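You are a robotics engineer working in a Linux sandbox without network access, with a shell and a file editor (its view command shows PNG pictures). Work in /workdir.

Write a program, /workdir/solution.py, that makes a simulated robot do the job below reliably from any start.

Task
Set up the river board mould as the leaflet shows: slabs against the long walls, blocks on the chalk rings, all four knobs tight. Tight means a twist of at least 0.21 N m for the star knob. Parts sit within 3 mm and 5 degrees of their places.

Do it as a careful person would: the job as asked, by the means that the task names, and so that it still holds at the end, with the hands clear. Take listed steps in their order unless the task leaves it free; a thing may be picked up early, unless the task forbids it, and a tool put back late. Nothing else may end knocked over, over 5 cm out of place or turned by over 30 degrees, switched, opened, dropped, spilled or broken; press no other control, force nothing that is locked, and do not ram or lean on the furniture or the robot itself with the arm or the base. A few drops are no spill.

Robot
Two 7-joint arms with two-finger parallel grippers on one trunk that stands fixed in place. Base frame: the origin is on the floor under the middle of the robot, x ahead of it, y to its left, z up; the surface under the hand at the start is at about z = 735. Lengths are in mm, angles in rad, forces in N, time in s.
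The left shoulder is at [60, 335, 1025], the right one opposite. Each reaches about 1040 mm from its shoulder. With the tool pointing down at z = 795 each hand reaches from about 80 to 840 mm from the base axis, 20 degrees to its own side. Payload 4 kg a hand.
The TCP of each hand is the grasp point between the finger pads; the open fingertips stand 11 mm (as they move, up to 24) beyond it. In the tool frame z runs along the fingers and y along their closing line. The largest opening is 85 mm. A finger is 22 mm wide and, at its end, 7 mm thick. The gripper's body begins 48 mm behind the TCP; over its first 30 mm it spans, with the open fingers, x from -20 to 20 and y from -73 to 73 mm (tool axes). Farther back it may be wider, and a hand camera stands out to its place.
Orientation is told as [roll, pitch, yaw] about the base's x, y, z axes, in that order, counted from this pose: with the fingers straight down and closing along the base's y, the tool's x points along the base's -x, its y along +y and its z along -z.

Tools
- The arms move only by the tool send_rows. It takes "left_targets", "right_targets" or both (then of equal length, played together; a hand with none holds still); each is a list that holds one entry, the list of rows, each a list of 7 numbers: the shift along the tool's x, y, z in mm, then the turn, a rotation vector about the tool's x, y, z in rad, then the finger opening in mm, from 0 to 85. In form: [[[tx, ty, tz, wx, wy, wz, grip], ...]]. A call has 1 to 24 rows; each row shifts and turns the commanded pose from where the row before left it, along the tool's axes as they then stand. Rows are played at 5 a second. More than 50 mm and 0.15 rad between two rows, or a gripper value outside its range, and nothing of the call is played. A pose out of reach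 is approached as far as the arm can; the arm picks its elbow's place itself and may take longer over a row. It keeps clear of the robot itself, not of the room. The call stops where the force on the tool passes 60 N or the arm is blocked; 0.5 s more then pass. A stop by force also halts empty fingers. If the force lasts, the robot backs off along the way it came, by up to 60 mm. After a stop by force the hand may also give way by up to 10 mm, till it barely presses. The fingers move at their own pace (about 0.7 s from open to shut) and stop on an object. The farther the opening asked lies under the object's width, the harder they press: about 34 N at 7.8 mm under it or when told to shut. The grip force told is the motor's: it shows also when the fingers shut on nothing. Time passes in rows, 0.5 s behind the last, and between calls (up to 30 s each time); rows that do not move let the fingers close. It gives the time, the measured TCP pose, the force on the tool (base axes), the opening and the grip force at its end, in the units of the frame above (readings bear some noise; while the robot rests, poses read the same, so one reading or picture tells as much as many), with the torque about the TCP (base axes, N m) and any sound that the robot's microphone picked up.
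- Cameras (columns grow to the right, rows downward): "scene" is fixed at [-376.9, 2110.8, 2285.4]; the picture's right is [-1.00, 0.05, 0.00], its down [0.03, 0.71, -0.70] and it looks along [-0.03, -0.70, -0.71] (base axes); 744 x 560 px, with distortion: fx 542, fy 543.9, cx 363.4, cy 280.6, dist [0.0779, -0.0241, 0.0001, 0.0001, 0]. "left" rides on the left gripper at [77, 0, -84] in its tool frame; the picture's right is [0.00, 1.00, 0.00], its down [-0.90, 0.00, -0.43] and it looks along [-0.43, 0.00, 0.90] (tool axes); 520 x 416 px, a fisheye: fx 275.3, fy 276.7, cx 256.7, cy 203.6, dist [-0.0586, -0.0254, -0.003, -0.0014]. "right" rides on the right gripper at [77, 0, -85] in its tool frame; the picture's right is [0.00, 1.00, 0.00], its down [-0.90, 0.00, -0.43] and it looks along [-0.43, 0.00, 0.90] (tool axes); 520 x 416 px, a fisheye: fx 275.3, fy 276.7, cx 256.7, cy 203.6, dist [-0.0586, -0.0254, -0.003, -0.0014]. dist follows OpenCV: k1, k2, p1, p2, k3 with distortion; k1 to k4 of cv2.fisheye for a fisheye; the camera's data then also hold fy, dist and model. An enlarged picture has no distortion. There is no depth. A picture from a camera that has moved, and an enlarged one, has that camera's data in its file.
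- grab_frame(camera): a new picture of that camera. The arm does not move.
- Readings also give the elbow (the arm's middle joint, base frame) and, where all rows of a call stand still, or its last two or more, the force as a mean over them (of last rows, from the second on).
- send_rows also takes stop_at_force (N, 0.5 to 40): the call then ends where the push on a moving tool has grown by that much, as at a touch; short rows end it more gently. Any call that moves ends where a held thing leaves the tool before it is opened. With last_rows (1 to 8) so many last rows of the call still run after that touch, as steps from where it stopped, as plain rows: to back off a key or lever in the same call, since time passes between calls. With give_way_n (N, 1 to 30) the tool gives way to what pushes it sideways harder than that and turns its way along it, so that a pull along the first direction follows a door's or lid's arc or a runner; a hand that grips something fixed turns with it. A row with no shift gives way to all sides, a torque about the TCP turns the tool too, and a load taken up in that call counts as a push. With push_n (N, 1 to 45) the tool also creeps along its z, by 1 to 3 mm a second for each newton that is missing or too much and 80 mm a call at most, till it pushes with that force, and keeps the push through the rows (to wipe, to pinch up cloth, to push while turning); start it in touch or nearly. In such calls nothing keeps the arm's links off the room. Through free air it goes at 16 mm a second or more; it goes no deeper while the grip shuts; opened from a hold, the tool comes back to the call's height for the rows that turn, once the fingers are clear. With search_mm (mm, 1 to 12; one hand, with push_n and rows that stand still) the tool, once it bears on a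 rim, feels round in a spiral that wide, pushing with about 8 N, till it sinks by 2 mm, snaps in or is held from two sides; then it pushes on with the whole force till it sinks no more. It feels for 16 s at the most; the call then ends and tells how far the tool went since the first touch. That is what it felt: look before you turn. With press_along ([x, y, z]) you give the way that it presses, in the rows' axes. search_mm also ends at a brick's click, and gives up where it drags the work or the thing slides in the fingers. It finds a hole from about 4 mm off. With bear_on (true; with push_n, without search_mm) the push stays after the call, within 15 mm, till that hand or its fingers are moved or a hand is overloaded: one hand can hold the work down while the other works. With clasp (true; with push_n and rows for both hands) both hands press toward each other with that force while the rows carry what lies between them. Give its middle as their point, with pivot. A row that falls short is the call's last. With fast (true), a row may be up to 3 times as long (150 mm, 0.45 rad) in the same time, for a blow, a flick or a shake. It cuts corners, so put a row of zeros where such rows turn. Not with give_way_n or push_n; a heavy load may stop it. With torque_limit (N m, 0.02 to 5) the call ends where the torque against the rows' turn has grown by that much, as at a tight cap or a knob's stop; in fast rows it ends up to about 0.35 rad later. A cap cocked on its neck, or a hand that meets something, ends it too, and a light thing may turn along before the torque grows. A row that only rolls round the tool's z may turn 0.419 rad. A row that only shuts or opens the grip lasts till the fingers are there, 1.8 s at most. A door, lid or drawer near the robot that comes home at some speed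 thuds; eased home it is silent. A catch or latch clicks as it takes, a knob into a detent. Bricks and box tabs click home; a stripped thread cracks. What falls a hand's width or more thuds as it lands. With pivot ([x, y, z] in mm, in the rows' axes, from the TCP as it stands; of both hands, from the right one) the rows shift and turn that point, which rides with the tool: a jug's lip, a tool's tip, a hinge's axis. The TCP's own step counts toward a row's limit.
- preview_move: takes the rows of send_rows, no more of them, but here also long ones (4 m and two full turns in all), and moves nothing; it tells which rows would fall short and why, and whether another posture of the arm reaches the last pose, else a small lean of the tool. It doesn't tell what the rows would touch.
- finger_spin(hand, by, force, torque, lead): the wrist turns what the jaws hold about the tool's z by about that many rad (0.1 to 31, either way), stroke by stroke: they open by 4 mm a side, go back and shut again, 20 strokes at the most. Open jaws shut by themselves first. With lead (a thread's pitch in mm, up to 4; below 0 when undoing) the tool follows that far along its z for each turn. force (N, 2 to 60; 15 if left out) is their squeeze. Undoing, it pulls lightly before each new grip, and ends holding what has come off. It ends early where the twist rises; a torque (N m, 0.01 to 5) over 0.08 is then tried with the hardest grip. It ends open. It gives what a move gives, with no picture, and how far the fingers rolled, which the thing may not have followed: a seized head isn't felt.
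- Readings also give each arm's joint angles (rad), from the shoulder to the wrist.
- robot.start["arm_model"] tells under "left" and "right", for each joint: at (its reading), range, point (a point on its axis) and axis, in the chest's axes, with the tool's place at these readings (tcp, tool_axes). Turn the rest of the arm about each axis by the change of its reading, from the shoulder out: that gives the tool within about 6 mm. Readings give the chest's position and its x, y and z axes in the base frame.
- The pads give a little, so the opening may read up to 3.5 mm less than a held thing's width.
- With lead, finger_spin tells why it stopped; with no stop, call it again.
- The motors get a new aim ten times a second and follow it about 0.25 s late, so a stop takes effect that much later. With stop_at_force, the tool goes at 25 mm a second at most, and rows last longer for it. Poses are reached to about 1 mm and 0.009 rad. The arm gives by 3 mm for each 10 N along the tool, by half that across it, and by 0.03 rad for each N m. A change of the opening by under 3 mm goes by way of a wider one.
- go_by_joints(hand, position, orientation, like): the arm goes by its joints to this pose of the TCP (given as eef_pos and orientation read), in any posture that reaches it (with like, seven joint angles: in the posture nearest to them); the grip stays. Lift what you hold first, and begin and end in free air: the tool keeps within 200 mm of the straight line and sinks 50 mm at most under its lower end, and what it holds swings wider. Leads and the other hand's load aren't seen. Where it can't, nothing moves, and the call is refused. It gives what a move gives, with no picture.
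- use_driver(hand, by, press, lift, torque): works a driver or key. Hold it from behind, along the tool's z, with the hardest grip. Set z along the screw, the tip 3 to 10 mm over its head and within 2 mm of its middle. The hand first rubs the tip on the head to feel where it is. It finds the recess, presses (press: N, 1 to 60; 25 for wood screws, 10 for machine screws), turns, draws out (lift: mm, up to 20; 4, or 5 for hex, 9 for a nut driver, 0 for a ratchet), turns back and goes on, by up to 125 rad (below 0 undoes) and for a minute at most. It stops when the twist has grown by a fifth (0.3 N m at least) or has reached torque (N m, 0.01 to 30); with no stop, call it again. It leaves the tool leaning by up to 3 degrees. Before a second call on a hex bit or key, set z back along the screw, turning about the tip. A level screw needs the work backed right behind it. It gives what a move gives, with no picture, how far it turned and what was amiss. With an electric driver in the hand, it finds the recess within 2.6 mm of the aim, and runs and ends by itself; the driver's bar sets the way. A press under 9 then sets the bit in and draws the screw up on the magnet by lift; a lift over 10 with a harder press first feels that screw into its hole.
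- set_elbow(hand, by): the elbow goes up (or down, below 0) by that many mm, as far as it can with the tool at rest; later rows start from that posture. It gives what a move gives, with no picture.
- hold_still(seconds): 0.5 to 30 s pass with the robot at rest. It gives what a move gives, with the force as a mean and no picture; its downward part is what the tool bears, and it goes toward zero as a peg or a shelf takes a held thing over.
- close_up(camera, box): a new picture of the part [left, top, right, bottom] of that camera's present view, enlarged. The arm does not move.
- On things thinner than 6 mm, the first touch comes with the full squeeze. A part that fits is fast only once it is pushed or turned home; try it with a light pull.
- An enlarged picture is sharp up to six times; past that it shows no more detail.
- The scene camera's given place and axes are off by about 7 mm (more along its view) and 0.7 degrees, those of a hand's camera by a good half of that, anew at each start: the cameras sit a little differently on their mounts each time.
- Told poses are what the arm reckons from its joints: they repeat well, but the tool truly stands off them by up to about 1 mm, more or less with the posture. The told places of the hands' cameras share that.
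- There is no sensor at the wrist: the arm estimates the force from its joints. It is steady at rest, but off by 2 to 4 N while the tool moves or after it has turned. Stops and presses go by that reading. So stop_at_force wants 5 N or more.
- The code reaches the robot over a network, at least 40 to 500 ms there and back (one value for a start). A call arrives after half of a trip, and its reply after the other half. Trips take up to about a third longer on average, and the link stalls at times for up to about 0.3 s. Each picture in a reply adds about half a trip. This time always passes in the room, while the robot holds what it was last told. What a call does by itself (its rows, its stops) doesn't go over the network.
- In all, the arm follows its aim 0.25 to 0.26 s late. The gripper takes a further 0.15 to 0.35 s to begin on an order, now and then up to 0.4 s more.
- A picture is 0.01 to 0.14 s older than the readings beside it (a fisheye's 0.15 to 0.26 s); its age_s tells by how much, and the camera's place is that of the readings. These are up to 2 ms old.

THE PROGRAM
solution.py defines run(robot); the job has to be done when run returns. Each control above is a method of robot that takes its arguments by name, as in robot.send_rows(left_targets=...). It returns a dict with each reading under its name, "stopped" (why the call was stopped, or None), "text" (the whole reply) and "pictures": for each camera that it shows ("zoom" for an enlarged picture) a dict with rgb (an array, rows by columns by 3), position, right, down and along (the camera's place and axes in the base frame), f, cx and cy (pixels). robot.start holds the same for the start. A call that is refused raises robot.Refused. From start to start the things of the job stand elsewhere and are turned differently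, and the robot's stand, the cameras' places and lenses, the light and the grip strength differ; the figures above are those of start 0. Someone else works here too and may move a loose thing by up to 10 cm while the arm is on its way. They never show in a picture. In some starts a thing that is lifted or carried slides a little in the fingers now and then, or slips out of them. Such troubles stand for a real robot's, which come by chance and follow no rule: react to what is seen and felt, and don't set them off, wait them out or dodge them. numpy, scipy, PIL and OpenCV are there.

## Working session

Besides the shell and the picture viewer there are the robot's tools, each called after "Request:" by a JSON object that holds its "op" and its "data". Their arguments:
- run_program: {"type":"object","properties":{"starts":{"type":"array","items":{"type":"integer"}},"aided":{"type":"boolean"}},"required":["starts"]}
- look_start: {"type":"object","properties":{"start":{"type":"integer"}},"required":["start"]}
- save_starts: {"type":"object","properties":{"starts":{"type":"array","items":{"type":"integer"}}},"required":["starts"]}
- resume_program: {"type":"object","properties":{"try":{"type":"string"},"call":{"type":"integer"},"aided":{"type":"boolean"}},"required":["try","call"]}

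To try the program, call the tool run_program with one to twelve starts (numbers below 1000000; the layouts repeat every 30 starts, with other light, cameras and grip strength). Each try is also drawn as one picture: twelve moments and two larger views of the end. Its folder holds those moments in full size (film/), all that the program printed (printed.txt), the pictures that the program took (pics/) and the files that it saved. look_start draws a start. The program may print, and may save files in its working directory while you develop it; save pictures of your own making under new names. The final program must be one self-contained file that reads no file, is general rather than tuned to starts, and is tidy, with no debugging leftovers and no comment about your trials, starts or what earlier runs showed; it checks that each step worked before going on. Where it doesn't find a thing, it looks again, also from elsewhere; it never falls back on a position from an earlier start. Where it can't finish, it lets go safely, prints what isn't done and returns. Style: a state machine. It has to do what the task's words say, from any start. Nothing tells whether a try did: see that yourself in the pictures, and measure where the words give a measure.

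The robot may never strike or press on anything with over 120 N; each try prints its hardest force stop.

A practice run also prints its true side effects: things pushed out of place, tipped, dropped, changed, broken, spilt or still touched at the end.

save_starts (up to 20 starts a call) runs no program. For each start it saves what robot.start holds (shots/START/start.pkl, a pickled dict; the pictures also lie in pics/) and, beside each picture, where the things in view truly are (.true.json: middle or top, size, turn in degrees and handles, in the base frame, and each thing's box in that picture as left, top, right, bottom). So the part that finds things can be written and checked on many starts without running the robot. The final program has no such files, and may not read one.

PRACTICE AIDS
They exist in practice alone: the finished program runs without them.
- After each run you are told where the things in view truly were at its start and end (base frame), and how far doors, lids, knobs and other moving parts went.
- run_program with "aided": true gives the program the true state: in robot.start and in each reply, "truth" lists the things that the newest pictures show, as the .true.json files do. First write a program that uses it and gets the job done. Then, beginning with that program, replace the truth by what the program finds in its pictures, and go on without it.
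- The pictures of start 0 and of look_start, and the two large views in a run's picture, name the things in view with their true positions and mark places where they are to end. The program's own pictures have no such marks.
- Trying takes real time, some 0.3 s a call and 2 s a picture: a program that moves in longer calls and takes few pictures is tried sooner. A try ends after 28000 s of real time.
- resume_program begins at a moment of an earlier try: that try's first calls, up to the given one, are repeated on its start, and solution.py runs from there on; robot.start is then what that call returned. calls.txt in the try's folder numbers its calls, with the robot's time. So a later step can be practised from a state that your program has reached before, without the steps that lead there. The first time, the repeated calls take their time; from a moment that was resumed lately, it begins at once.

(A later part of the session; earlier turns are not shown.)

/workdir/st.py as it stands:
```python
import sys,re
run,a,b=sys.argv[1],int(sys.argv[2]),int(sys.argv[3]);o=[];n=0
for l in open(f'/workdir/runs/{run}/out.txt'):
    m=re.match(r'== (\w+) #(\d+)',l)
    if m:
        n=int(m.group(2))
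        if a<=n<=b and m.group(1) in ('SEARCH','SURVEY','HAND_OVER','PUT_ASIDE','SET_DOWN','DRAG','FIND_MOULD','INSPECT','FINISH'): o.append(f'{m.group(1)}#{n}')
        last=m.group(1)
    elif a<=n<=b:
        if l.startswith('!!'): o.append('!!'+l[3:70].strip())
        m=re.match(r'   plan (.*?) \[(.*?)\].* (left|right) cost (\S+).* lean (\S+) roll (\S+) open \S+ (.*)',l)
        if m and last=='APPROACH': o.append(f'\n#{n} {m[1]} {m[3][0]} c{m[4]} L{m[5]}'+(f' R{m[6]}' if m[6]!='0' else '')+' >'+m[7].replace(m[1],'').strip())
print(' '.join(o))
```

Request:
{"op": "resume_program", "data": {"try": "025_start16", "call": 173}}

```text
start 16: the program ran to its end; ended at 2550 s after 776 calls; force stops 0; side effects: none; picture: runs/031_start16/film.png
truly, at the start (base frame, mm): long mould wall middle [540.0, 125.0, 773.0], turned 180.0 degrees; short mould wall middle [439.0, 223.0, 773.0], turned 0.0 degrees; live-edge walnut slab middle [560.0, -282.0, 764.0], turned 0.0 degrees; clamp bar middle [560.0, 275.0, 758.0], turned 0.0 degrees; long mould wall middle [540.0, 175.0, 773.0], turned 180.0 degrees; short mould wall middle [601.0, 223.0, 773.0], turned 0.0 degrees; live-edge walnut slab middle [560.0, -362.0, 764.0], turned 0.0 degrees; clamp bar middle [560.0, -431.0, 758.0], turned 0.0 degrees; hold-down block middle [450.0, 50.0, 762.0], turned -90.0 degrees; hold-down block middle [461.0, -20.0, 762.0], turned 99.0 degrees; hold-down block middle [447.0, -121.0, 762.0], turned 167.0 degrees; hold-down block middle [425.0, -239.0, 762.0], turned 50.0 degrees; round spirit level middle [421.0, -190.0, 760.0], turned -95.0 degrees; star knob middle [398.0, 30.0, 763.0], turned 113.0 degrees; star knob middle [388.0, -21.0,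 763.0], turned -90.0 degrees; star knob middle [369.0, -153.0, 763.0], turned 167.0 degrees
truly, at the end (base frame, mm): long mould wall middle [653.0, -55.0, 789.0], turned 90.0 degrees; short mould wall middle [586.0, -164.0, 789.0], turned -180.0 degrees; live-edge walnut slab middle [548.0, -57.0, 780.0], turned -90.0 degrees; clamp bar middle [585.0, -1.0, 814.0], turned 0.0 degrees; long mould wall middle [516.0, -56.0, 789.0], turned -90.0 degrees; short mould wall middle [585.0, 52.0, 789.0], turned 1.0 degrees; live-edge walnut slab middle [621.0, -56.0, 780.0], turned 90.0 degrees; clamp bar middle [585.0, -112.0, 814.0], turned 0.0 degrees; hold-down block middle [627.0, -110.0, 800.0], turned -82.0 degrees; hold-down block middle [543.0, -112.0, 800.0], turned 100.0 degrees; hold-down block middle [543.0, -2.0, 800.0], turned 169.0 degrees; hold-down block middle [628.0, -1.0, 800.0], turned -138.0 degrees; round spirit level middle [421.0, -190.0, 760.0], turned -95.0 degrees; star knob middle [517.0, -111.0, 829.0], turned 100.0 degrees; star knob middle [517.0, -1.0, 829.0], turned -56.0 degrees; star knob middle [447.0, 2.0, 763.0], turned 163.0 degrees
2145 GRASP: the fingers did not close on a knob
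2541 Not done: far right knob, spirit level
real 2169 cpu 453 calls 949 pics 262
```

Request:
{"op": "resume_program", "data": {"try": "025_start15", "call": 200}}

```text
start 15: the program ran to its end; ended at 797 s after 64 calls; force stops 0; side effects: rm slab1 is still touched; picture: runs/032_start15/film.png
truly, at the start (base frame, mm): long mould wall middle [540.0, 275.0, 773.0], turned -180.0 degrees; short mould wall middle [439.0, 373.0, 773.0], turned 0.0 degrees; live-edge walnut slab middle [560.0, -132.0, 764.0], turned 0.0 degrees; clamp bar middle [560.0, 425.0, 758.0], turned 0.0 degrees; long mould wall middle [540.0, 325.0, 773.0], turned -180.0 degrees; short mould wall middle [601.0, 373.0, 773.0], turned 0.0 degrees; live-edge walnut slab middle [560.0, -212.0, 764.0], turned 0.0 degrees; clamp bar middle [537.0, -281.0, 758.0], turned 180.0 degrees; hold-down block middle [452.0, 235.0, 762.0], turned 162.0 degrees; hold-down block middle [450.0, 142.0, 762.0], turned -90.0 degrees; hold-down block middle [450.0, 84.0, 762.0], turned -90.0 degrees; hold-down block middle [450.0, 26.0, 762.0], turned -90.0 degrees; round spirit level middle [419.0, -79.0, 760.0], turned -53.0 degrees; star knob middle [388.0, 195.0, 763.0], turned -90.0 degrees; star knob middle [388.0, 129.0, 763.0], turned -90.0 degrees; star knob middle [397.0, 77.0, 763.0], turned -2.0 degrees
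truly, at the end (base frame, mm): long mould wall middle [539.0, 323.0, 761.0], turned 174.0 degrees; short mould wall middle [439.0, 373.0, 773.0], turned 0.0 degrees; live-edge walnut slab middle [560.0, -132.0, 764.0], turned 0.0 degrees; clamp bar middle [560.0, 425.0, 758.0], turned 0.0 degrees; long mould wall middle [530.0, 266.0, 773.0], turned 0.0 degrees; short mould wall middle [427.0, 428.0, 765.0], turned -179.0 degrees; live-edge walnut slab middle [503.0, -2.0, 1010.0], turned 81.0 degrees; clamp bar middle [537.0, -281.0, 758.0], turned 180.0 degrees; hold-down block middle [590.0, 13.0, 778.0], turned -19.0 degrees; hold-down block middle [450.0, 142.0, 762.0], turned -90.0 degrees; hold-down block middle [450.0, 84.0, 762.0], turned -90.0 degrees; hold-down block middle [450.0, 26.0, 762.0], turned -90.0 degrees; round spirit level middle [419.0, -79.0, 760.0], turned -53.0 degrees; star knob middle [409.0, -195.0, 766.0], turned 66.0 degrees; star knob middle [388.0, 129.0, 763.0], turned -90.0 degrees; star knob middle [397.0, 77.0, 763.0], turned -2.0 degrees
788 PUT_ASIDE: there is no free spot
790 PUT_ASIDE: there is no free spot
792 PUT_ASIDE: there is no free spot
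794 PUT_ASIDE: there is no free spot
795 PUT_ASIDE: there is no free spot
797 PUT_ASIDE: there is no free spot
real 201 cpu 79 calls 264 pics 89
```

```bash
cd /workdir; python st.py 031_start16 0 1999 | tr '\n' ' '; echo; python st.py 032_start15 0 1999 | tr '\n' ' '
```

```text
SURVEY#173  #214 block r c0.4 L0 >None SET_DOWN#224  #230 long wall r c0.6 L0 >near  #248 long wall l c1.2 L0 R270 >None HAND_OVER#257 PUT_ASIDE#267 SET_DOWN#268  #274 long wall r c0.7 L0 >far  #292 short wall r c0.6 L0 >right PUT_ASIDE#303 SET_DOWN#304  #310 short wall r c0.6 L0 >right  #328 short wall l c3.9 L0 R270 >None HAND_OVER#337 PUT_ASIDE#348 SET_DOWN#350  #356 short wall r c0.8 L0 >left PUT_ASIDE#366 SET_DOWN#367  #373 short wall r c0.7 L0 >left  #391 slab r c1.0 L0 >far DRAG#411  #419 slab r c6.3 L10 >near DRAG#437  #445 block r c0.6 L0 >near right  #464 block r c0.7 L0 >near left  #483 block r c0.7 L0 >far right  #502 block r c0.7 L0 >far right  #521 block r c0.7 L0 >far left  #540 block r c0.7 L0 >far left INSPECT#559  #565 clamp bar r c0.6 L0 >right SURVEY#583  #624 clamp bar l c0.8 L0 >left  #642 knob l c2.0 L0 >near left  #708 knob l c2.0 L0 >near right  #777 knob l c2.1 L0 >far left  #843 knob r c35.6 L150 >None SET_DOWN#853  #859 knob r c0.6 L0 >None !!GRASP: the fingers did not close on a knob  #869 knob r c10.4 L90 >None  #875 knob r c0.9 L0 >None  #885 knob r c8.3 L60 >None  #892 knob r c0.6 L0 >None  #902 knob r c0.6 L0 >None  #910 knob r c0.6 L0 >None  #924 knob r c35.6 L150 >None SET_DOWN#933  #939 knob l c38.0 L150 >None FINISH#948 !!Not done: far right knob, spirit level 
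SURVEY#200  #241 slab l c7.8 L-20 R180 >None HAND_OVER#248 PUT_ASIDE#259 !!PUT_ASIDE: there is no free spot PUT_ASIDE#260 !!PUT_ASIDE: there is no free spot PUT_ASIDE#261 !!PUT_ASIDE: there is no free spot PUT_ASIDE#262 !!PUT_ASIDE: there is no free spot PUT_ASIDE#263 !!PUT_ASIDE: there is no free spot PUT_ASIDE#264 !!PUT_ASIDE: there is no free spot 
```

```bash
cd /workdir && wc -l src/*.py && ls -d runs/* 2>/dev/null | tail -8; ls | head -100
```

```text
    14 src/_head.py
   106 src/a_geom.py
    81 src/b_view.py
   206 src/c_edges.py
   195 src/d_parts.py
   281 src/e_find.py
   188 src/f_arm.py
   302 src/g_bench.py
   320 src/h_plan.py
    74 src/h_screw.py
   544 src/i_job.py
  2311 total
runs/027_start169
runs/027_start170
runs/028_start145
runs/029_start145
runs/030_start142
runs/031_start16
runs/032_start15
runs/fake
a.txt
b.txt
ba0.py
ba1.py
build.py
common.py
d5r.npy
dev.py
e1.py
ed.py
geo.py
geo2.py
geo3.py
geo4.py
geo5.py
lay.py
lay.txt
lg.py
m2.pkl
o1.txt
o2.txt
p1.py
pics
pl.py
restore.py
runs
sh.py
sheet.py
shots
solution.py
src
src_024
st.py
start0
t1.py
t10.py
t11.py
t12.py
t13.py
t14.py
t15.py
t16.py
t17.py
t18.py
t19.py
t2.py
t20.py
t21.py
t22.py
t23.py
t24.py
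t25.py
t26.py
t27.py
t28.py
t3.py
t30.py
t31.py
t32.py
t33.py
t34.py
t35.py
t36.py
t37.py
t38.py
t4.py
t5.py
t6.py
t7.py
t8.py
t9.py
tmp_a.py
trace.py
x2.py
x3.py
x4.py
x5.py
x6.py
x7.py
x8.py
x9.py
xb2.py
xbase.py
xm.py
xr.py
```

```bash
cd /workdir && cat src/i_job.py
```

```text
# ---------------------------------------------------------------- the job, as a state machine

State = enum.Enum("State", "UNFOLD FIND_PLATE CALIBRATE SURVEY SEARCH FIND_MOULD CHOOSE APPROACH GRASP CARRY ALIGN INSERT "
                           "RELEASE CHECK DRAG START_THREAD REGRIP SPIN TIGHTEN CHECK_KNOB INSPECT RECOVER PUT_ASIDE "
                           "HAND_OVER SET_DOWN FINISH DONE")

# Where the left hand looks from: x and y from the plate's middle, height and yaw. The right hand mirrors them.
PLATE_STATIONS = [(-20, 0, 915, 40), (-50, 0, 930, 160), (-20, 0, 915, 270)]
TABLE_STATIONS = [(-200, 70, 960, 20), (-170, 200, 970, 270), (30, 300, 970, 270), (30, 330, 970, 90), (-150, 380, 970, 90)]

MOST_SETBACKS, MOST_SURVEYS = 30, 5


class Job:
    """Each state has a method of its name, which does that step, checks it and gives the next state."""

    def __init__(self, robot):
        self.robot = robot
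        self.arms = [Arm(robot, side) for side in ("left", "right")]
        self.arms[0].other, self.arms[1].other = self.arms[::-1]
        self.views = [View(robot.start["pictures"][arm.side], arm) for arm in self.arms]
        self.arm = self.bench = self.plan = self.dragging = self.part = self.held = self.inspected = None
        self.setbacks = 0
        self.tries = collections.Counter()

    def step(self, state):
        try:
            return getattr(self, state.name.lower())()
        except (Setback, self.robot.Refused) as trouble:
            print(f"{state.name}: {trouble}")
            self.setbacks += 1
            if state is State.FINISH:
                return State.DONE
            return State.RECOVER if self.setbacks < MOST_SETBACKS + 4 else State.FINISH

    # ------------------------------------------------------------ getting about

    def unfold(self):
        for arm in self.arms:
            arm.unfold([420 + 40 * (self.setbacks % 3), (400 - 60 * (self.setbacks % 2)) * arm.sign, 1060])
        return State.FIND_PLATE

    def travel(self, arm, goal, **options):
        """Take a hand, with what it holds, over everything to a pose."""
        arm.raise_elbow()
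        if self.bench is None or self.bench.board is None:
            arm.go(goal, **options)
        elif self.held is None or arm is not self.arm:
            arm.go(*route(arm, goal, self.bench.relief()), **options)
        else:
            kind = self.part.kind
            arm.go(*route(arm, goal, self.bench.relief(self.part), carrying_height(kind), carry(self.held, kind.hull)), **options)

    def park(self, arm):
        goal = pointing_down([480, 470 * arm.sign, 1000], 90 * arm.sign)
        if apart(arm.tool, goal)[0] > 20:
            self.travel(arm, goal)

    def use(self, arm):
        self.park(arm.other)
        self.arm = arm

    def rise(self, height=SAFE_Z):
        """Take the fingertips straight up to a height."""
        self.arm.go(with_tips_at(self.arm.aim, self.arm.gap, height), step=16, rest=2)

    def look_from(self, place, yaw):
        """A picture from above a place, or from as near to it as the arm gets with ease."""
        arm, home = self.arm, np.array([420, 200 * self.arm.sign, place[2]])
        poses = [pointing_down(place + share * (home - place), yaw) for share in np.linspace(0, 1, 16)]
        if self.held is None:
            arm.opening = 85.0
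        self.travel(arm, next((pose for pose in poses if arm.strain(pose) < 1), poses[-1]), rest=2)
        return arm.look()

    def look_from_station(self, x, y, z, yaw):
        middle = carry(self.bench.plate, PLATE_MIDDLE)
        return self.look_from(np.array([middle[0] + x, middle[1] + y * self.arm.sign, z]), yaw * self.arm.sign)

    def look_round(self, place, height=960, ahead=40, yaws=(60, 170, 280)):
        return [self.look_from(np.r_[place[:2] + ahead * about(EZ, yaw)[:2, 0], height], yaw) for yaw in self.arm.sign * np.array(yaws)]

    def look_at(self, part):
        return self.arm.look(part.place, 44) if part.kind.round else self.arm.look()

    # ------------------------------------------------------------ finding things

    def find_plate(self):
        plate = None if self.tries["plate"] else spot_plate(self.views)
        self.tries["plate"] += 1
        if plate is None:
            self.views = []
            for arm in self.arms:
                self.use(arm)
                self.views += [self.look_from(np.array([x, 120 * arm.sign, 1020]), yaw * arm.sign)
                               for x, yaw in ((420, 0), (520, 60 + 30 * (self.tries["plate"] % 3)))]
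            plate = spot_plate(self.views)
        if plate is None:
            raise Setback("the plate was not found")
        self.bench = Bench(plate)
        return State.CALIBRATE

    def calibrate(self):
        """Learn from the plate how each camera sits on its hand and how it shows colours, and look over the table."""
        bench, self.views = self.bench, []
        for arm in self.arms:
            self.use(arm)
            wide, near = [], []
            for station in PLATE_STATIONS:
                wide.append(self.look_from_station(*station))
                near.append(arm.look(carry(bench.plate, 20 * EZ), 110))
            plate, quality = fit_camera(arm, bench.plate, wide + near)
            if quality < 0.6:
                self.bench = None
                raise Setback("the plate did not show clearly")
            bench.plate = plate
            self.views += wide + [self.look_from_station(*station) for station in TABLE_STATIONS]
        return self.take_stock()

    def survey(self):
        """Look over the whole table again."""
        self.views = []
        for arm in sorted(self.arms, key=lambda arm: arm is not self.arm):
            self.use(arm)
            sway = 25 * (self.tries["survey"] % 3 - 1)
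            self.views += [self.look_from_station(x, y + sway, z, yaw + sway / 2) for x, y, z, yaw in PLATE_STATIONS + TABLE_STATIONS]
        self.tries["survey"] += 1
        self.bench.measure_plate(best_views(self.views, self.bench.plate[:3, 3]))
        return self.take_stock()

    def take_stock(self):
        bench = self.bench
        bench.map_surroundings(self.views)
        bench.parts = bench.seated()
        chart = Chart(self.views, bench.plate[:2, 3] - (265, 540), bench.plate[:2, 3] + (200, 560), 3.0)
        for kind in KIT:
            bench.find(kind, chart)
        return State.CHOOSE

    def search(self):
        """Look round the place where a part was lost, then from farther out, and then over the whole table."""
        bench, kind, place, views = self.bench, self.part.kind, self.part.place, []
        known = len(bench.parts)
        for thorough, ring in enumerate([(), (985, -30, (310, 220, 130, 40))]):
            views += self.look_round(place, *ring)
            bench.find(kind, Chart(views, place[:2] - 220, place[:2] + 220, 2.5), thorough)
            if len(bench.parts) > known:
                self.views = views + self.views
                return State.CHOOSE
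        return State.SURVEY if self.tries["survey"] < MOST_SURVEYS else State.CHOOSE

    def find_mould(self):
        """Look for the mould after it has been moved."""
        self.tries["mould"] += 1
        views = self.look_round(carry(self.bench.plate, PLATE_MIDDLE), 990)
        if self.tries["mould"] > 6 or not self.bench.find_plate_again(views):
            raise Setback("the mould was not found again")
        return State.CHOOSE if self.held is None else State.CARRY

    # ------------------------------------------------------------ choosing and fetching a part

    def choose(self):
        """Pick the next step of the leaflet, the part for it and the hand."""
        bench, slots = self.bench, self.bench.open_slots()
        if self.setbacks >= MOST_SETBACKS:
            return State.FINISH
        rounds = 1 if bench.goals(KNOB) else 2
        slack = [knob for knob in bench.seated(KNOB) if knob.screwing.times_tight < rounds]
        if slack:
            self.part = min(slack, key=lambda knob: knob.screwing.arm is not self.arm)
            self.tries[self.part.slot] += 1
            return State.REGRIP if self.tries[self.part.slot] < 5 else State.FINISH
        if (not slots or slots[0].kind is BAR and not bench.seated(BAR)) and self.inspected != len(slots):
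            return State.INSPECT
        if not slots:
            return State.FINISH
        kind, self.inspected = slots[0].kind, None
        self.tries[kind] += 1
        if self.tries[kind] > 3 * KIT[kind] + 6:
            return State.FINISH
        parts = [part for part in bench.loose(kind) if bench.on_plate(part)] or bench.loose(kind)
        if not parts:
            return State.SURVEY if self.tries["survey"] < MOST_SURVEYS else State.FINISH
        return self.choose_move(parts)

    def choose_move(self, parts):
        """Find the move that brings one of these parts on, or that clears the way for it."""
        bench, arms, kind = self.bench, self.arms, parts[0].kind
        for self.part in parts if kind is SLAB else []:
            self.dragging = plan_slab_drag(bench, arms, self.part)
            if self.dragging:
                return State.DRAG
        self.part = parts[self.tries[kind] % len(parts)]
        strays = [part for part in bench.loose() if part.kind is not kind and bench.on_plate(part)]
        self.plan = plan_away(bench, arms, strays) or plan_next(bench, arms, parts)
        if self.plan is None and self.part.lies_flat:
            self.dragging = plan_freeing(bench, arms, self.part)
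            if self.dragging:
                return State.DRAG
        self.plan = self.plan or plan_away(bench, arms, bench.hemming(self.part))
        if self.plan is None:
            bench.parts.remove(self.part)
            return State.SEARCH
        self.part = self.plan.part
        return State.APPROACH

    def approach(self):
        """Go over the part and see where it lies now."""
        bench, part = self.bench, self.part
        self.use(self.plan.arm)
        for _ in range(3):
            self.arm.opening = self.plan.opening
            above = over_part(self.plan)
            self.travel(self.arm, above, rest=2)
            if not self.relocate(part, self.look_at(part)):
                bench.parts.remove(part)
                return State.SEARCH
            drop = self.plan.drop
            goals = bench.goals(part.kind) if drop.slot else [] if drop.taking else [(None, drop.target)]
            self.plan = plan_move(bench, [self.arm], [part], goals)
            if self.plan is None:
                return State.CHOOSE
            distance, angle = apart(over_part(self.plan), above)
            if distance < 20 and angle < 20:
                return State.GRASP
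        return State.CHOOSE

    def relocate(self, part, view):
        """Fit a part anew in a fresh picture, and in the earlier ones too if it has not moved. False if it is gone."""
        bench = self.bench
        pose, rating = bench.locate(part.kind, part.pose, [view], part)
        if rating < (0.4 if part.kind.round else np.clip(part.rating - 0.1, 0.4, 0.55)):
            return False
        if part.tilt > 1 and size(pose[:3, 3] - part.place) < 5:
            pose = bench.locate(part.kind, pose, [view] + best_views(self.views, part.place, 3), part)[0]
        part.pose, part.rating = pose, rating
        return True

    def grasp(self):
        arm, plan, part = self.arm, self.plan, self.part
        arm.opening = plan.opening
        arm.settle(over_part(plan))
        arm.move(plan.tool, step=5, stop_at_force=10)
        if apart(arm.tool, plan.tool)[0] > 3:
            raise Setback(f"a finger met something beside a {self.part.kind.name}")
        arm.grip(plan.hold.width - 12)
        if not self.grips():
            raise Setback(f"the fingers did not close on a {self.part.kind.name}")
        part.pose = squared(part.pose, arm.tool, plan.held)
        if plan.drop.slot:
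            self.bench.fit_gripped(part, arm.tool, self.look_at(part))
        arm.strength, self.held = arm.squeeze, inverse(arm.tool) @ part.pose
        arm.go(shifted(arm.aim, 30 * EZ), step=10)
        return State.CARRY

    def grips(self):
        """Whether the fingers stand as they would on the part."""
        kind, spare = self.part.kind, self.arm.gap - self.plan.hold.width
        may_be_askew = kind.round and not self.plan.drop.slot
        return (-7.0 if kind is KNOB else -3.5) < spare < (7.0 if may_be_askew else 2.5) and self.arm.squeeze > 5

    def carry(self):
        seat = self.seat()
        self.travel(self.arm, lifted(seat, self.part.kind, seat @ self.held), rest=2)
        if not self.grips():
            raise Setback(f"a {self.part.kind.name} slipped out")
        return State.ALIGN if self.plan.drop.slot else State.HAND_OVER if self.plan.drop.taking else State.SET_DOWN

    def seat(self):
        """The tool's pose when the held part is at its place."""
        drop = self.plan.drop
        if drop.slot is None:
            return drop.tool
        target = landing(drop.slot, self.bench.target(drop.slot))
        return Part(self.part.kind, drop.tool @ self.held).nearest_way(target) @ inverse(self.held)

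    # ------------------------------------------------------------ putting it in place

    def align(self):
        """Measure the part in the fingers and its place below, and bring the one just over the other."""
        arm, bench, part, slot = self.arm, self.bench, self.part, self.plan.drop.slot
        for _ in range(4):
            part.pose = arm.tool @ self.held
            views = [arm.look()] + ([self.look_at(part)] if part.kind.round else [])
            if bench.fit_held(part, arm.tool, views[-1]) and self.tries[part, "slid"] < 3:
                self.tries[part, "slid"] += 1
                return State.PUT_ASIDE
            self.held = inverse(arm.tool) @ part.pose
            if not bench.measure_plate(views):
                return State.FIND_MOULD
            for guide in bench.guides(part.kind):
                bench.refresh(guide, views)
            above = shifted(self.seat(), (slot.entry + (20 if part.kind.round else 7)) * EZ)
            if arm.strain(above) == math.inf or bench.relief(part).room(shifted(self.seat(), 2.5 * EZ), arm.gap) < 0:
                raise Setback(f"the {part.kind.name} cannot be put down as it is held")
            distance, angle = apart(arm.tool, above)
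            if distance < 2.5 and angle < 1.5:
                arm.settle(above)
                return State.INSERT
            arm.go(above, step=12, rest=2)
        raise Setback(f"the {part.kind.name} could not be lined up")

    def insert(self):
        """Lower the part, slowly where it enters its guides and where it lands."""
        arm, kind, entry, seat = self.arm, self.part.kind, self.plan.drop.slot.entry, self.seat()
        if kind is KNOB:
            arm.sink(seat, (entry + 3, 5), (entry - 3, 2))
            if abs(arm.tool[2, 3] - seat[2, 3] - entry) > 4:
                raise Setback("the knob did not meet its stud")
            return State.START_THREAD
        entered = arm.sink(seat, (entry + 3, 5)) and (not entry or arm.wriggle(seat, entry + 2, max(entry - 4, 0)))
        if entered:
            arm.sink(seat, (4, 5), (-2, 2))
        if arm.tool[2, 3] - seat[2, 3] > 3 or not self.grips():
            raise Setback(f"the {kind.name} did not go down")
        self.part.pose = arm.tool @ self.held
        return State.RELEASE

    def release(self):
        self.held = None
        self.arm.grip(self.plan.drop.opening)
        self.rise(max(SAFE_Z, top_of(self.part) + 15))
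        return State.CHECK

    def check(self):
        """See where the part has ended up."""
        bench, part, view = self.bench, self.part, self.look_at(self.part)
        rating, goals = 0.0, [goal for goal in bench.goals(part.kind) if size(goal[1][:3, 3] - part.place) < 25]
        for slot, target in goals:
            if not part.kind.round and bench.measure_plate([view]):
                target = bench.target(slot)
            level = frame([*part.place[:2], target[2, 3]], swing(part.pose[:3, 2], EZ) @ part.pose[:3, :3])
            pose, rating = best_fit(part.kind, [level], [view], bench.blockers(part), RESTING, 4.0,
                                    part.kind.seated_edges, 0.8)
            if rating > 0.5:
                part.pose, part.rating = grooves_sorted(part.kind, pose, [view]), rating
                part.slot = slot if part.sits_at(target) else None
                part.misses += part.slot is None
        if rating <= 0.5 and not self.relocate(part, view):
            bench.parts.remove(part)
            return State.SEARCH
        return State.CHOOSE

    def drag(self):
        """Slide a part with the fingertips: a slab to its wall, or a part away from what hems it in."""
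        drag, part = self.dragging, self.part
        self.use(drag.arm)
        arm, lying = drag.arm, part.pose
        arm.opening = DRAG_GAP
        self.travel(arm, shifted(drag.tools[0], 50 * EZ), rest=2)
        if not self.relocate(part, arm.look()):
            self.bench.parts.remove(part)
            return State.SEARCH
        if apart(part.pose, lying)[0] > 3:
            return State.CHOOSE
        start, *onward = (shifted(tool, part.place - lying[:3, 3]) for tool in drag.tools)
        arm.sink(start, (5, 5), (0.5, 2))
        if arm.tool[2, 3] - start[2, 3] > 3:
            raise Setback(f"the fingertips did not come down on the {part.kind.name}")
        arm.move(*(shifted(tool, -DRAG_DEPTH * EZ) for tool in [start] + onward), step=4)
        arm.go(shifted(arm.aim, 7 * EZ), step=2)
        self.rise()
        starts = [part_way(part.pose, drag.goal, share) for share in np.linspace(0, 1, 5)]
        part.pose = best_fit(part.kind, starts, [arm.look()], self.bench.blockers(part), RESTING, 4.0)[0]
        return State.CHECK

    # ------------------------------------------------------------ knobs

    def start_thread(self):
        """Press the knob on its stud and turn it until the thread takes it down."""
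        arm, knob, slot, strokes = self.arm, self.part, self.plan.drop.slot, self.plan.drop.strokes
        seat, sweep = self.bench.target(slot), min(180, strokes.high - strokes.low)
        if (arm.tool @ self.held)[2, 3] - seat[2, 3] > slot.entry - 1.5:
            arm.press([arm.aim] * 2, 6, search_mm=3)
        axis = frame(((arm.tool @ self.held)[:3, 3] + seat[:3, 3]) / 2)
        arm.press([axis @ frame(rot=about(EZ, -angle)) @ inverse(axis) @ arm.aim
                   for angle in np.linspace(0, sweep, math.ceil(sweep / 8.3) + 1)[1:]], 5)
        knob.pose = arm.tool @ self.held
        if knob.place[2] - seat[2, 3] > 8.5:
            raise Setback("the knob's thread did not take")
        knob.slot, self.held = slot, None
        knob.screwing = Screwing(arm, strokes, knob, seat)
        return State.SPIN

    def regrip(self):
        """Come down round a knob that is on its stud."""
        knob, screwing = self.part, self.part.screwing
        self.use(screwing.arm)
        arm, screwing.angle = self.arm, screwing.strokes.high - 30
        arm.opening = KNOB_OPENING
        self.travel(arm, screwing.tool(screwing.angle, 40), rest=2)
        if not self.measure_knob():
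            return State.FIND_MOULD
        arm.move(screwing.tool(screwing.angle, screwing.height), step=5, stop_at_force=10)
        if apart(arm.tool, screwing.tool(screwing.angle, screwing.height))[0] > 3:
            raise Setback("a finger met the knob")
        return State.TIGHTEN

    def measure_knob(self):
        """See how high the knob stands on its stud and how its star is turned. False if the mould has moved."""
        bench, knob, views = self.bench, self.part, [self.arm.look(), self.look_at(self.part)]
        if not bench.measure_plate(views):
            return False
        seat = bench.target(knob.slot)
        starts = [seat @ frame(height * EZ, about(EZ, spin)) for height in (0, 5) for spin in (0, 20, 40)]
        pose, rating = best_fit(KNOB, starts, views[1:], bench.blockers(knob), stiffness([0.4, 0.4, 3], [0.1, 0.1, 10]), 3.0)
        if rating < 0.35:
            raise Setback("the knob does not show on its stud")
        knob.pose = pose
        knob.screwing.note(seat)
        return True

    def spin(self):
        """Run the knob down with a light grip, until it stays behind in the fingers."""
        while self.part.screwing.turned < 14 * 360:
            if not self.part.screwing.stroke():
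                return State.TIGHTEN
        self.let_go_of_knob()
        return State.FINISH

    def tighten(self):
        """Turn on with a firm grip. The star only forces the fingers apart at about twice the twist that is asked."""
        if not self.part.screwing.forces_fingers_apart():
            return State.SPIN
        self.let_go_of_knob()
        return State.CHECK_KNOB

    def check_knob(self):
        """A knob only counts as tight if it sits on its bar."""
        if not self.measure_knob():
            return State.FIND_MOULD
        if self.part.screwing.height > 2.5:
            raise Setback("a knob binds before it is down")
        self.part.screwing.times_tight += 1
        return State.CHOOSE

    def let_go_of_knob(self):
        self.arm.grip(KNOB_OPENING)
        self.rise(top_of(self.part) + 25)

    # ------------------------------------------------------------ trouble, and the end

    def recover(self):
        """Back straight up, and go on from what the hand holds."""
        arm, part = self.arm, self.part
        if arm:
            arm.failures.append(arm.goal)
        for each in self.arms:
            each.back_out()
        if self.held is not None and self.grips():
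            self.tries[part] += 1
            arm.go(lifted(arm.aim, part.kind, arm.aim @ self.held), step=10)
            return State.CARRY if self.tries[part] % 2 and self.plan.drop.slot else State.PUT_ASIDE
        lost = self.held is not None
        if lost:
            part.pose, self.held = arm.tool @ self.held, None
            self.bench.parts.remove(part)
        if arm:
            arm.grip(max(arm.opening, arm.gap + 4 * (arm.squeeze > 2)))
            self.rise(SAFE_Z + 20)
        if self.bench is None or self.bench.board is None:
            return State.UNFOLD
        return State.SEARCH if lost else State.CHOOSE

    def put_aside(self):
        """Choose a free spot of the board for the held part, so that it can be taken anew."""
        spots = [(None, spot) for spot in free_spots(self.bench, self.part, 8)]
        drop = plan_drop(self.arm, self.part.kind, self.plan.hold, spots, self.bench.relief(self.part))
        if drop is NO_DROP:
            raise Setback("there is no free spot")
        self.plan = self.plan._replace(drop=drop)
        return State.CARRY

    def hand_over(self):
        """Let the other hand take a part that had rolled over, so that it can be set down upright."""
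        giver, taker, part, hold = self.arm, self.arm.other, self.part, self.plan.drop.taking
        taker.opening, leaving = hold.width + HANDING_PLAY, taker
        self.travel(taker, backed_off(giver.tool @ self.held @ hold.pose), rest=2)
        starts = [giver.tool @ frame(rot=about(EY, swung)) @ self.held for swung in (0, -6, 6, -14, 14)]
        part.pose = best_fit(part.kind, starts, [giver.look(), taker.look()], [], stiffness([3, 1, 5], [1, 8, 1], giver.tool[:3, :3]))[0]
        tool = part.pose @ hold.pose
        try:
            taker.go(backed_off(tool, 55), step=15)
            if taker.move(tool, step=5, stop_at_force=TOUCH) and taker.grip(hold.width - 12) and abs(taker.gap - hold.width) < 4:
                self.arm, self.held, leaving = taker, inverse(hold.pose), giver
                self.plan = self.plan._replace(arm=taker, hold=hold, held=self.held)
        finally:
            leaving.grip(max(leaving.opening, leaving.gap + HANDING_PLAY / 2))
            leaving.go(backed_off(leaving.aim), step=15)
            self.park(leaving)
        if leaving is taker or not self.grips():
            raise Setback(f"the {part.kind.name} was not handed over")
        return State.PUT_ASIDE

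    def set_down(self):
        """Put the part on its free spot by touch, however it may have slid, and press it level."""
        arm, part, drop = self.arm, self.part, self.plan.drop
        arm.sink(drop.tool, (25, 5), (-2, 3))
        arm.press([arm.aim] * 3, TOUCH)
        early = arm.tool[2, 3] - drop.tool[2, 3]
        if early > part.kind.depths[0] + 3 or not self.grips() or early > 4 and self.stands_on_something():
            self.bench.uneven.append(drop.target)
            raise Setback(f"the {part.kind.name} did not come to stand")
        part.pose, part.moved_aside = drop.tool @ self.plan.held, True
        return State.RELEASE

    def stands_on_something(self):
        """Whether the held part, although it is pressed down, shows higher than it would stand on the bare board."""
        part, arm = self.part, self.arm
        part.pose = arm.tool @ self.held
        self.bench.fit_held(part, arm.tool, self.look_at(part))
        raised = part.place[2] - (self.plan.drop.tool @ self.plan.held)[2, 3]
        return raised > 4 and part.rating > 0.6 and len(self.bench.uneven) < 3

    def inspect(self):
        """Look the mould over before the bars go on, and at the end. What is off its place counts as loose again."""
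        bench = self.bench
        views = self.look_round(carry(bench.plate, PLATE_MIDDLE), 915)
        if not bench.measure_plate(views):
            return State.FIND_MOULD
        for part in bench.seated(LEVEL) if bench.seated(BAR) else bench.seated(SLAB) + bench.seated(BLOCK):
            if not (bench.refresh(part, views) and part.sits_at(bench.target(part.slot), 0.4)):
                part.slot = None
        self.inspected = len(bench.open_slots())
        return State.CHOOSE

    def finish(self):
        """Let go of whatever is still held where it touches down, take the hands away and tell what is left."""
        undone = [slot.name for slot in (self.bench.open_slots() if self.bench else LEAFLET)]
        undone += [f"tightening the {knob.slot.name}" for knob in (self.bench.seated(KNOB) if self.bench else [])
                   if not knob.screwing.times_tight]
        print("Not done: " + ", ".join(undone) if undone else "The mould is set up.")
        if self.held is not None:
            self.arm.sink(self.arm.aim, (TABLE_Z - self.arm.aim[2, 3], 4))
            self.release()
        for arm in self.arms:
            self.park(arm)
        return State.DONE


def run(robot):
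    job, state = Job(robot), State.UNFOLD
    while state is not State.DONE:
        state = job.step(state)
```

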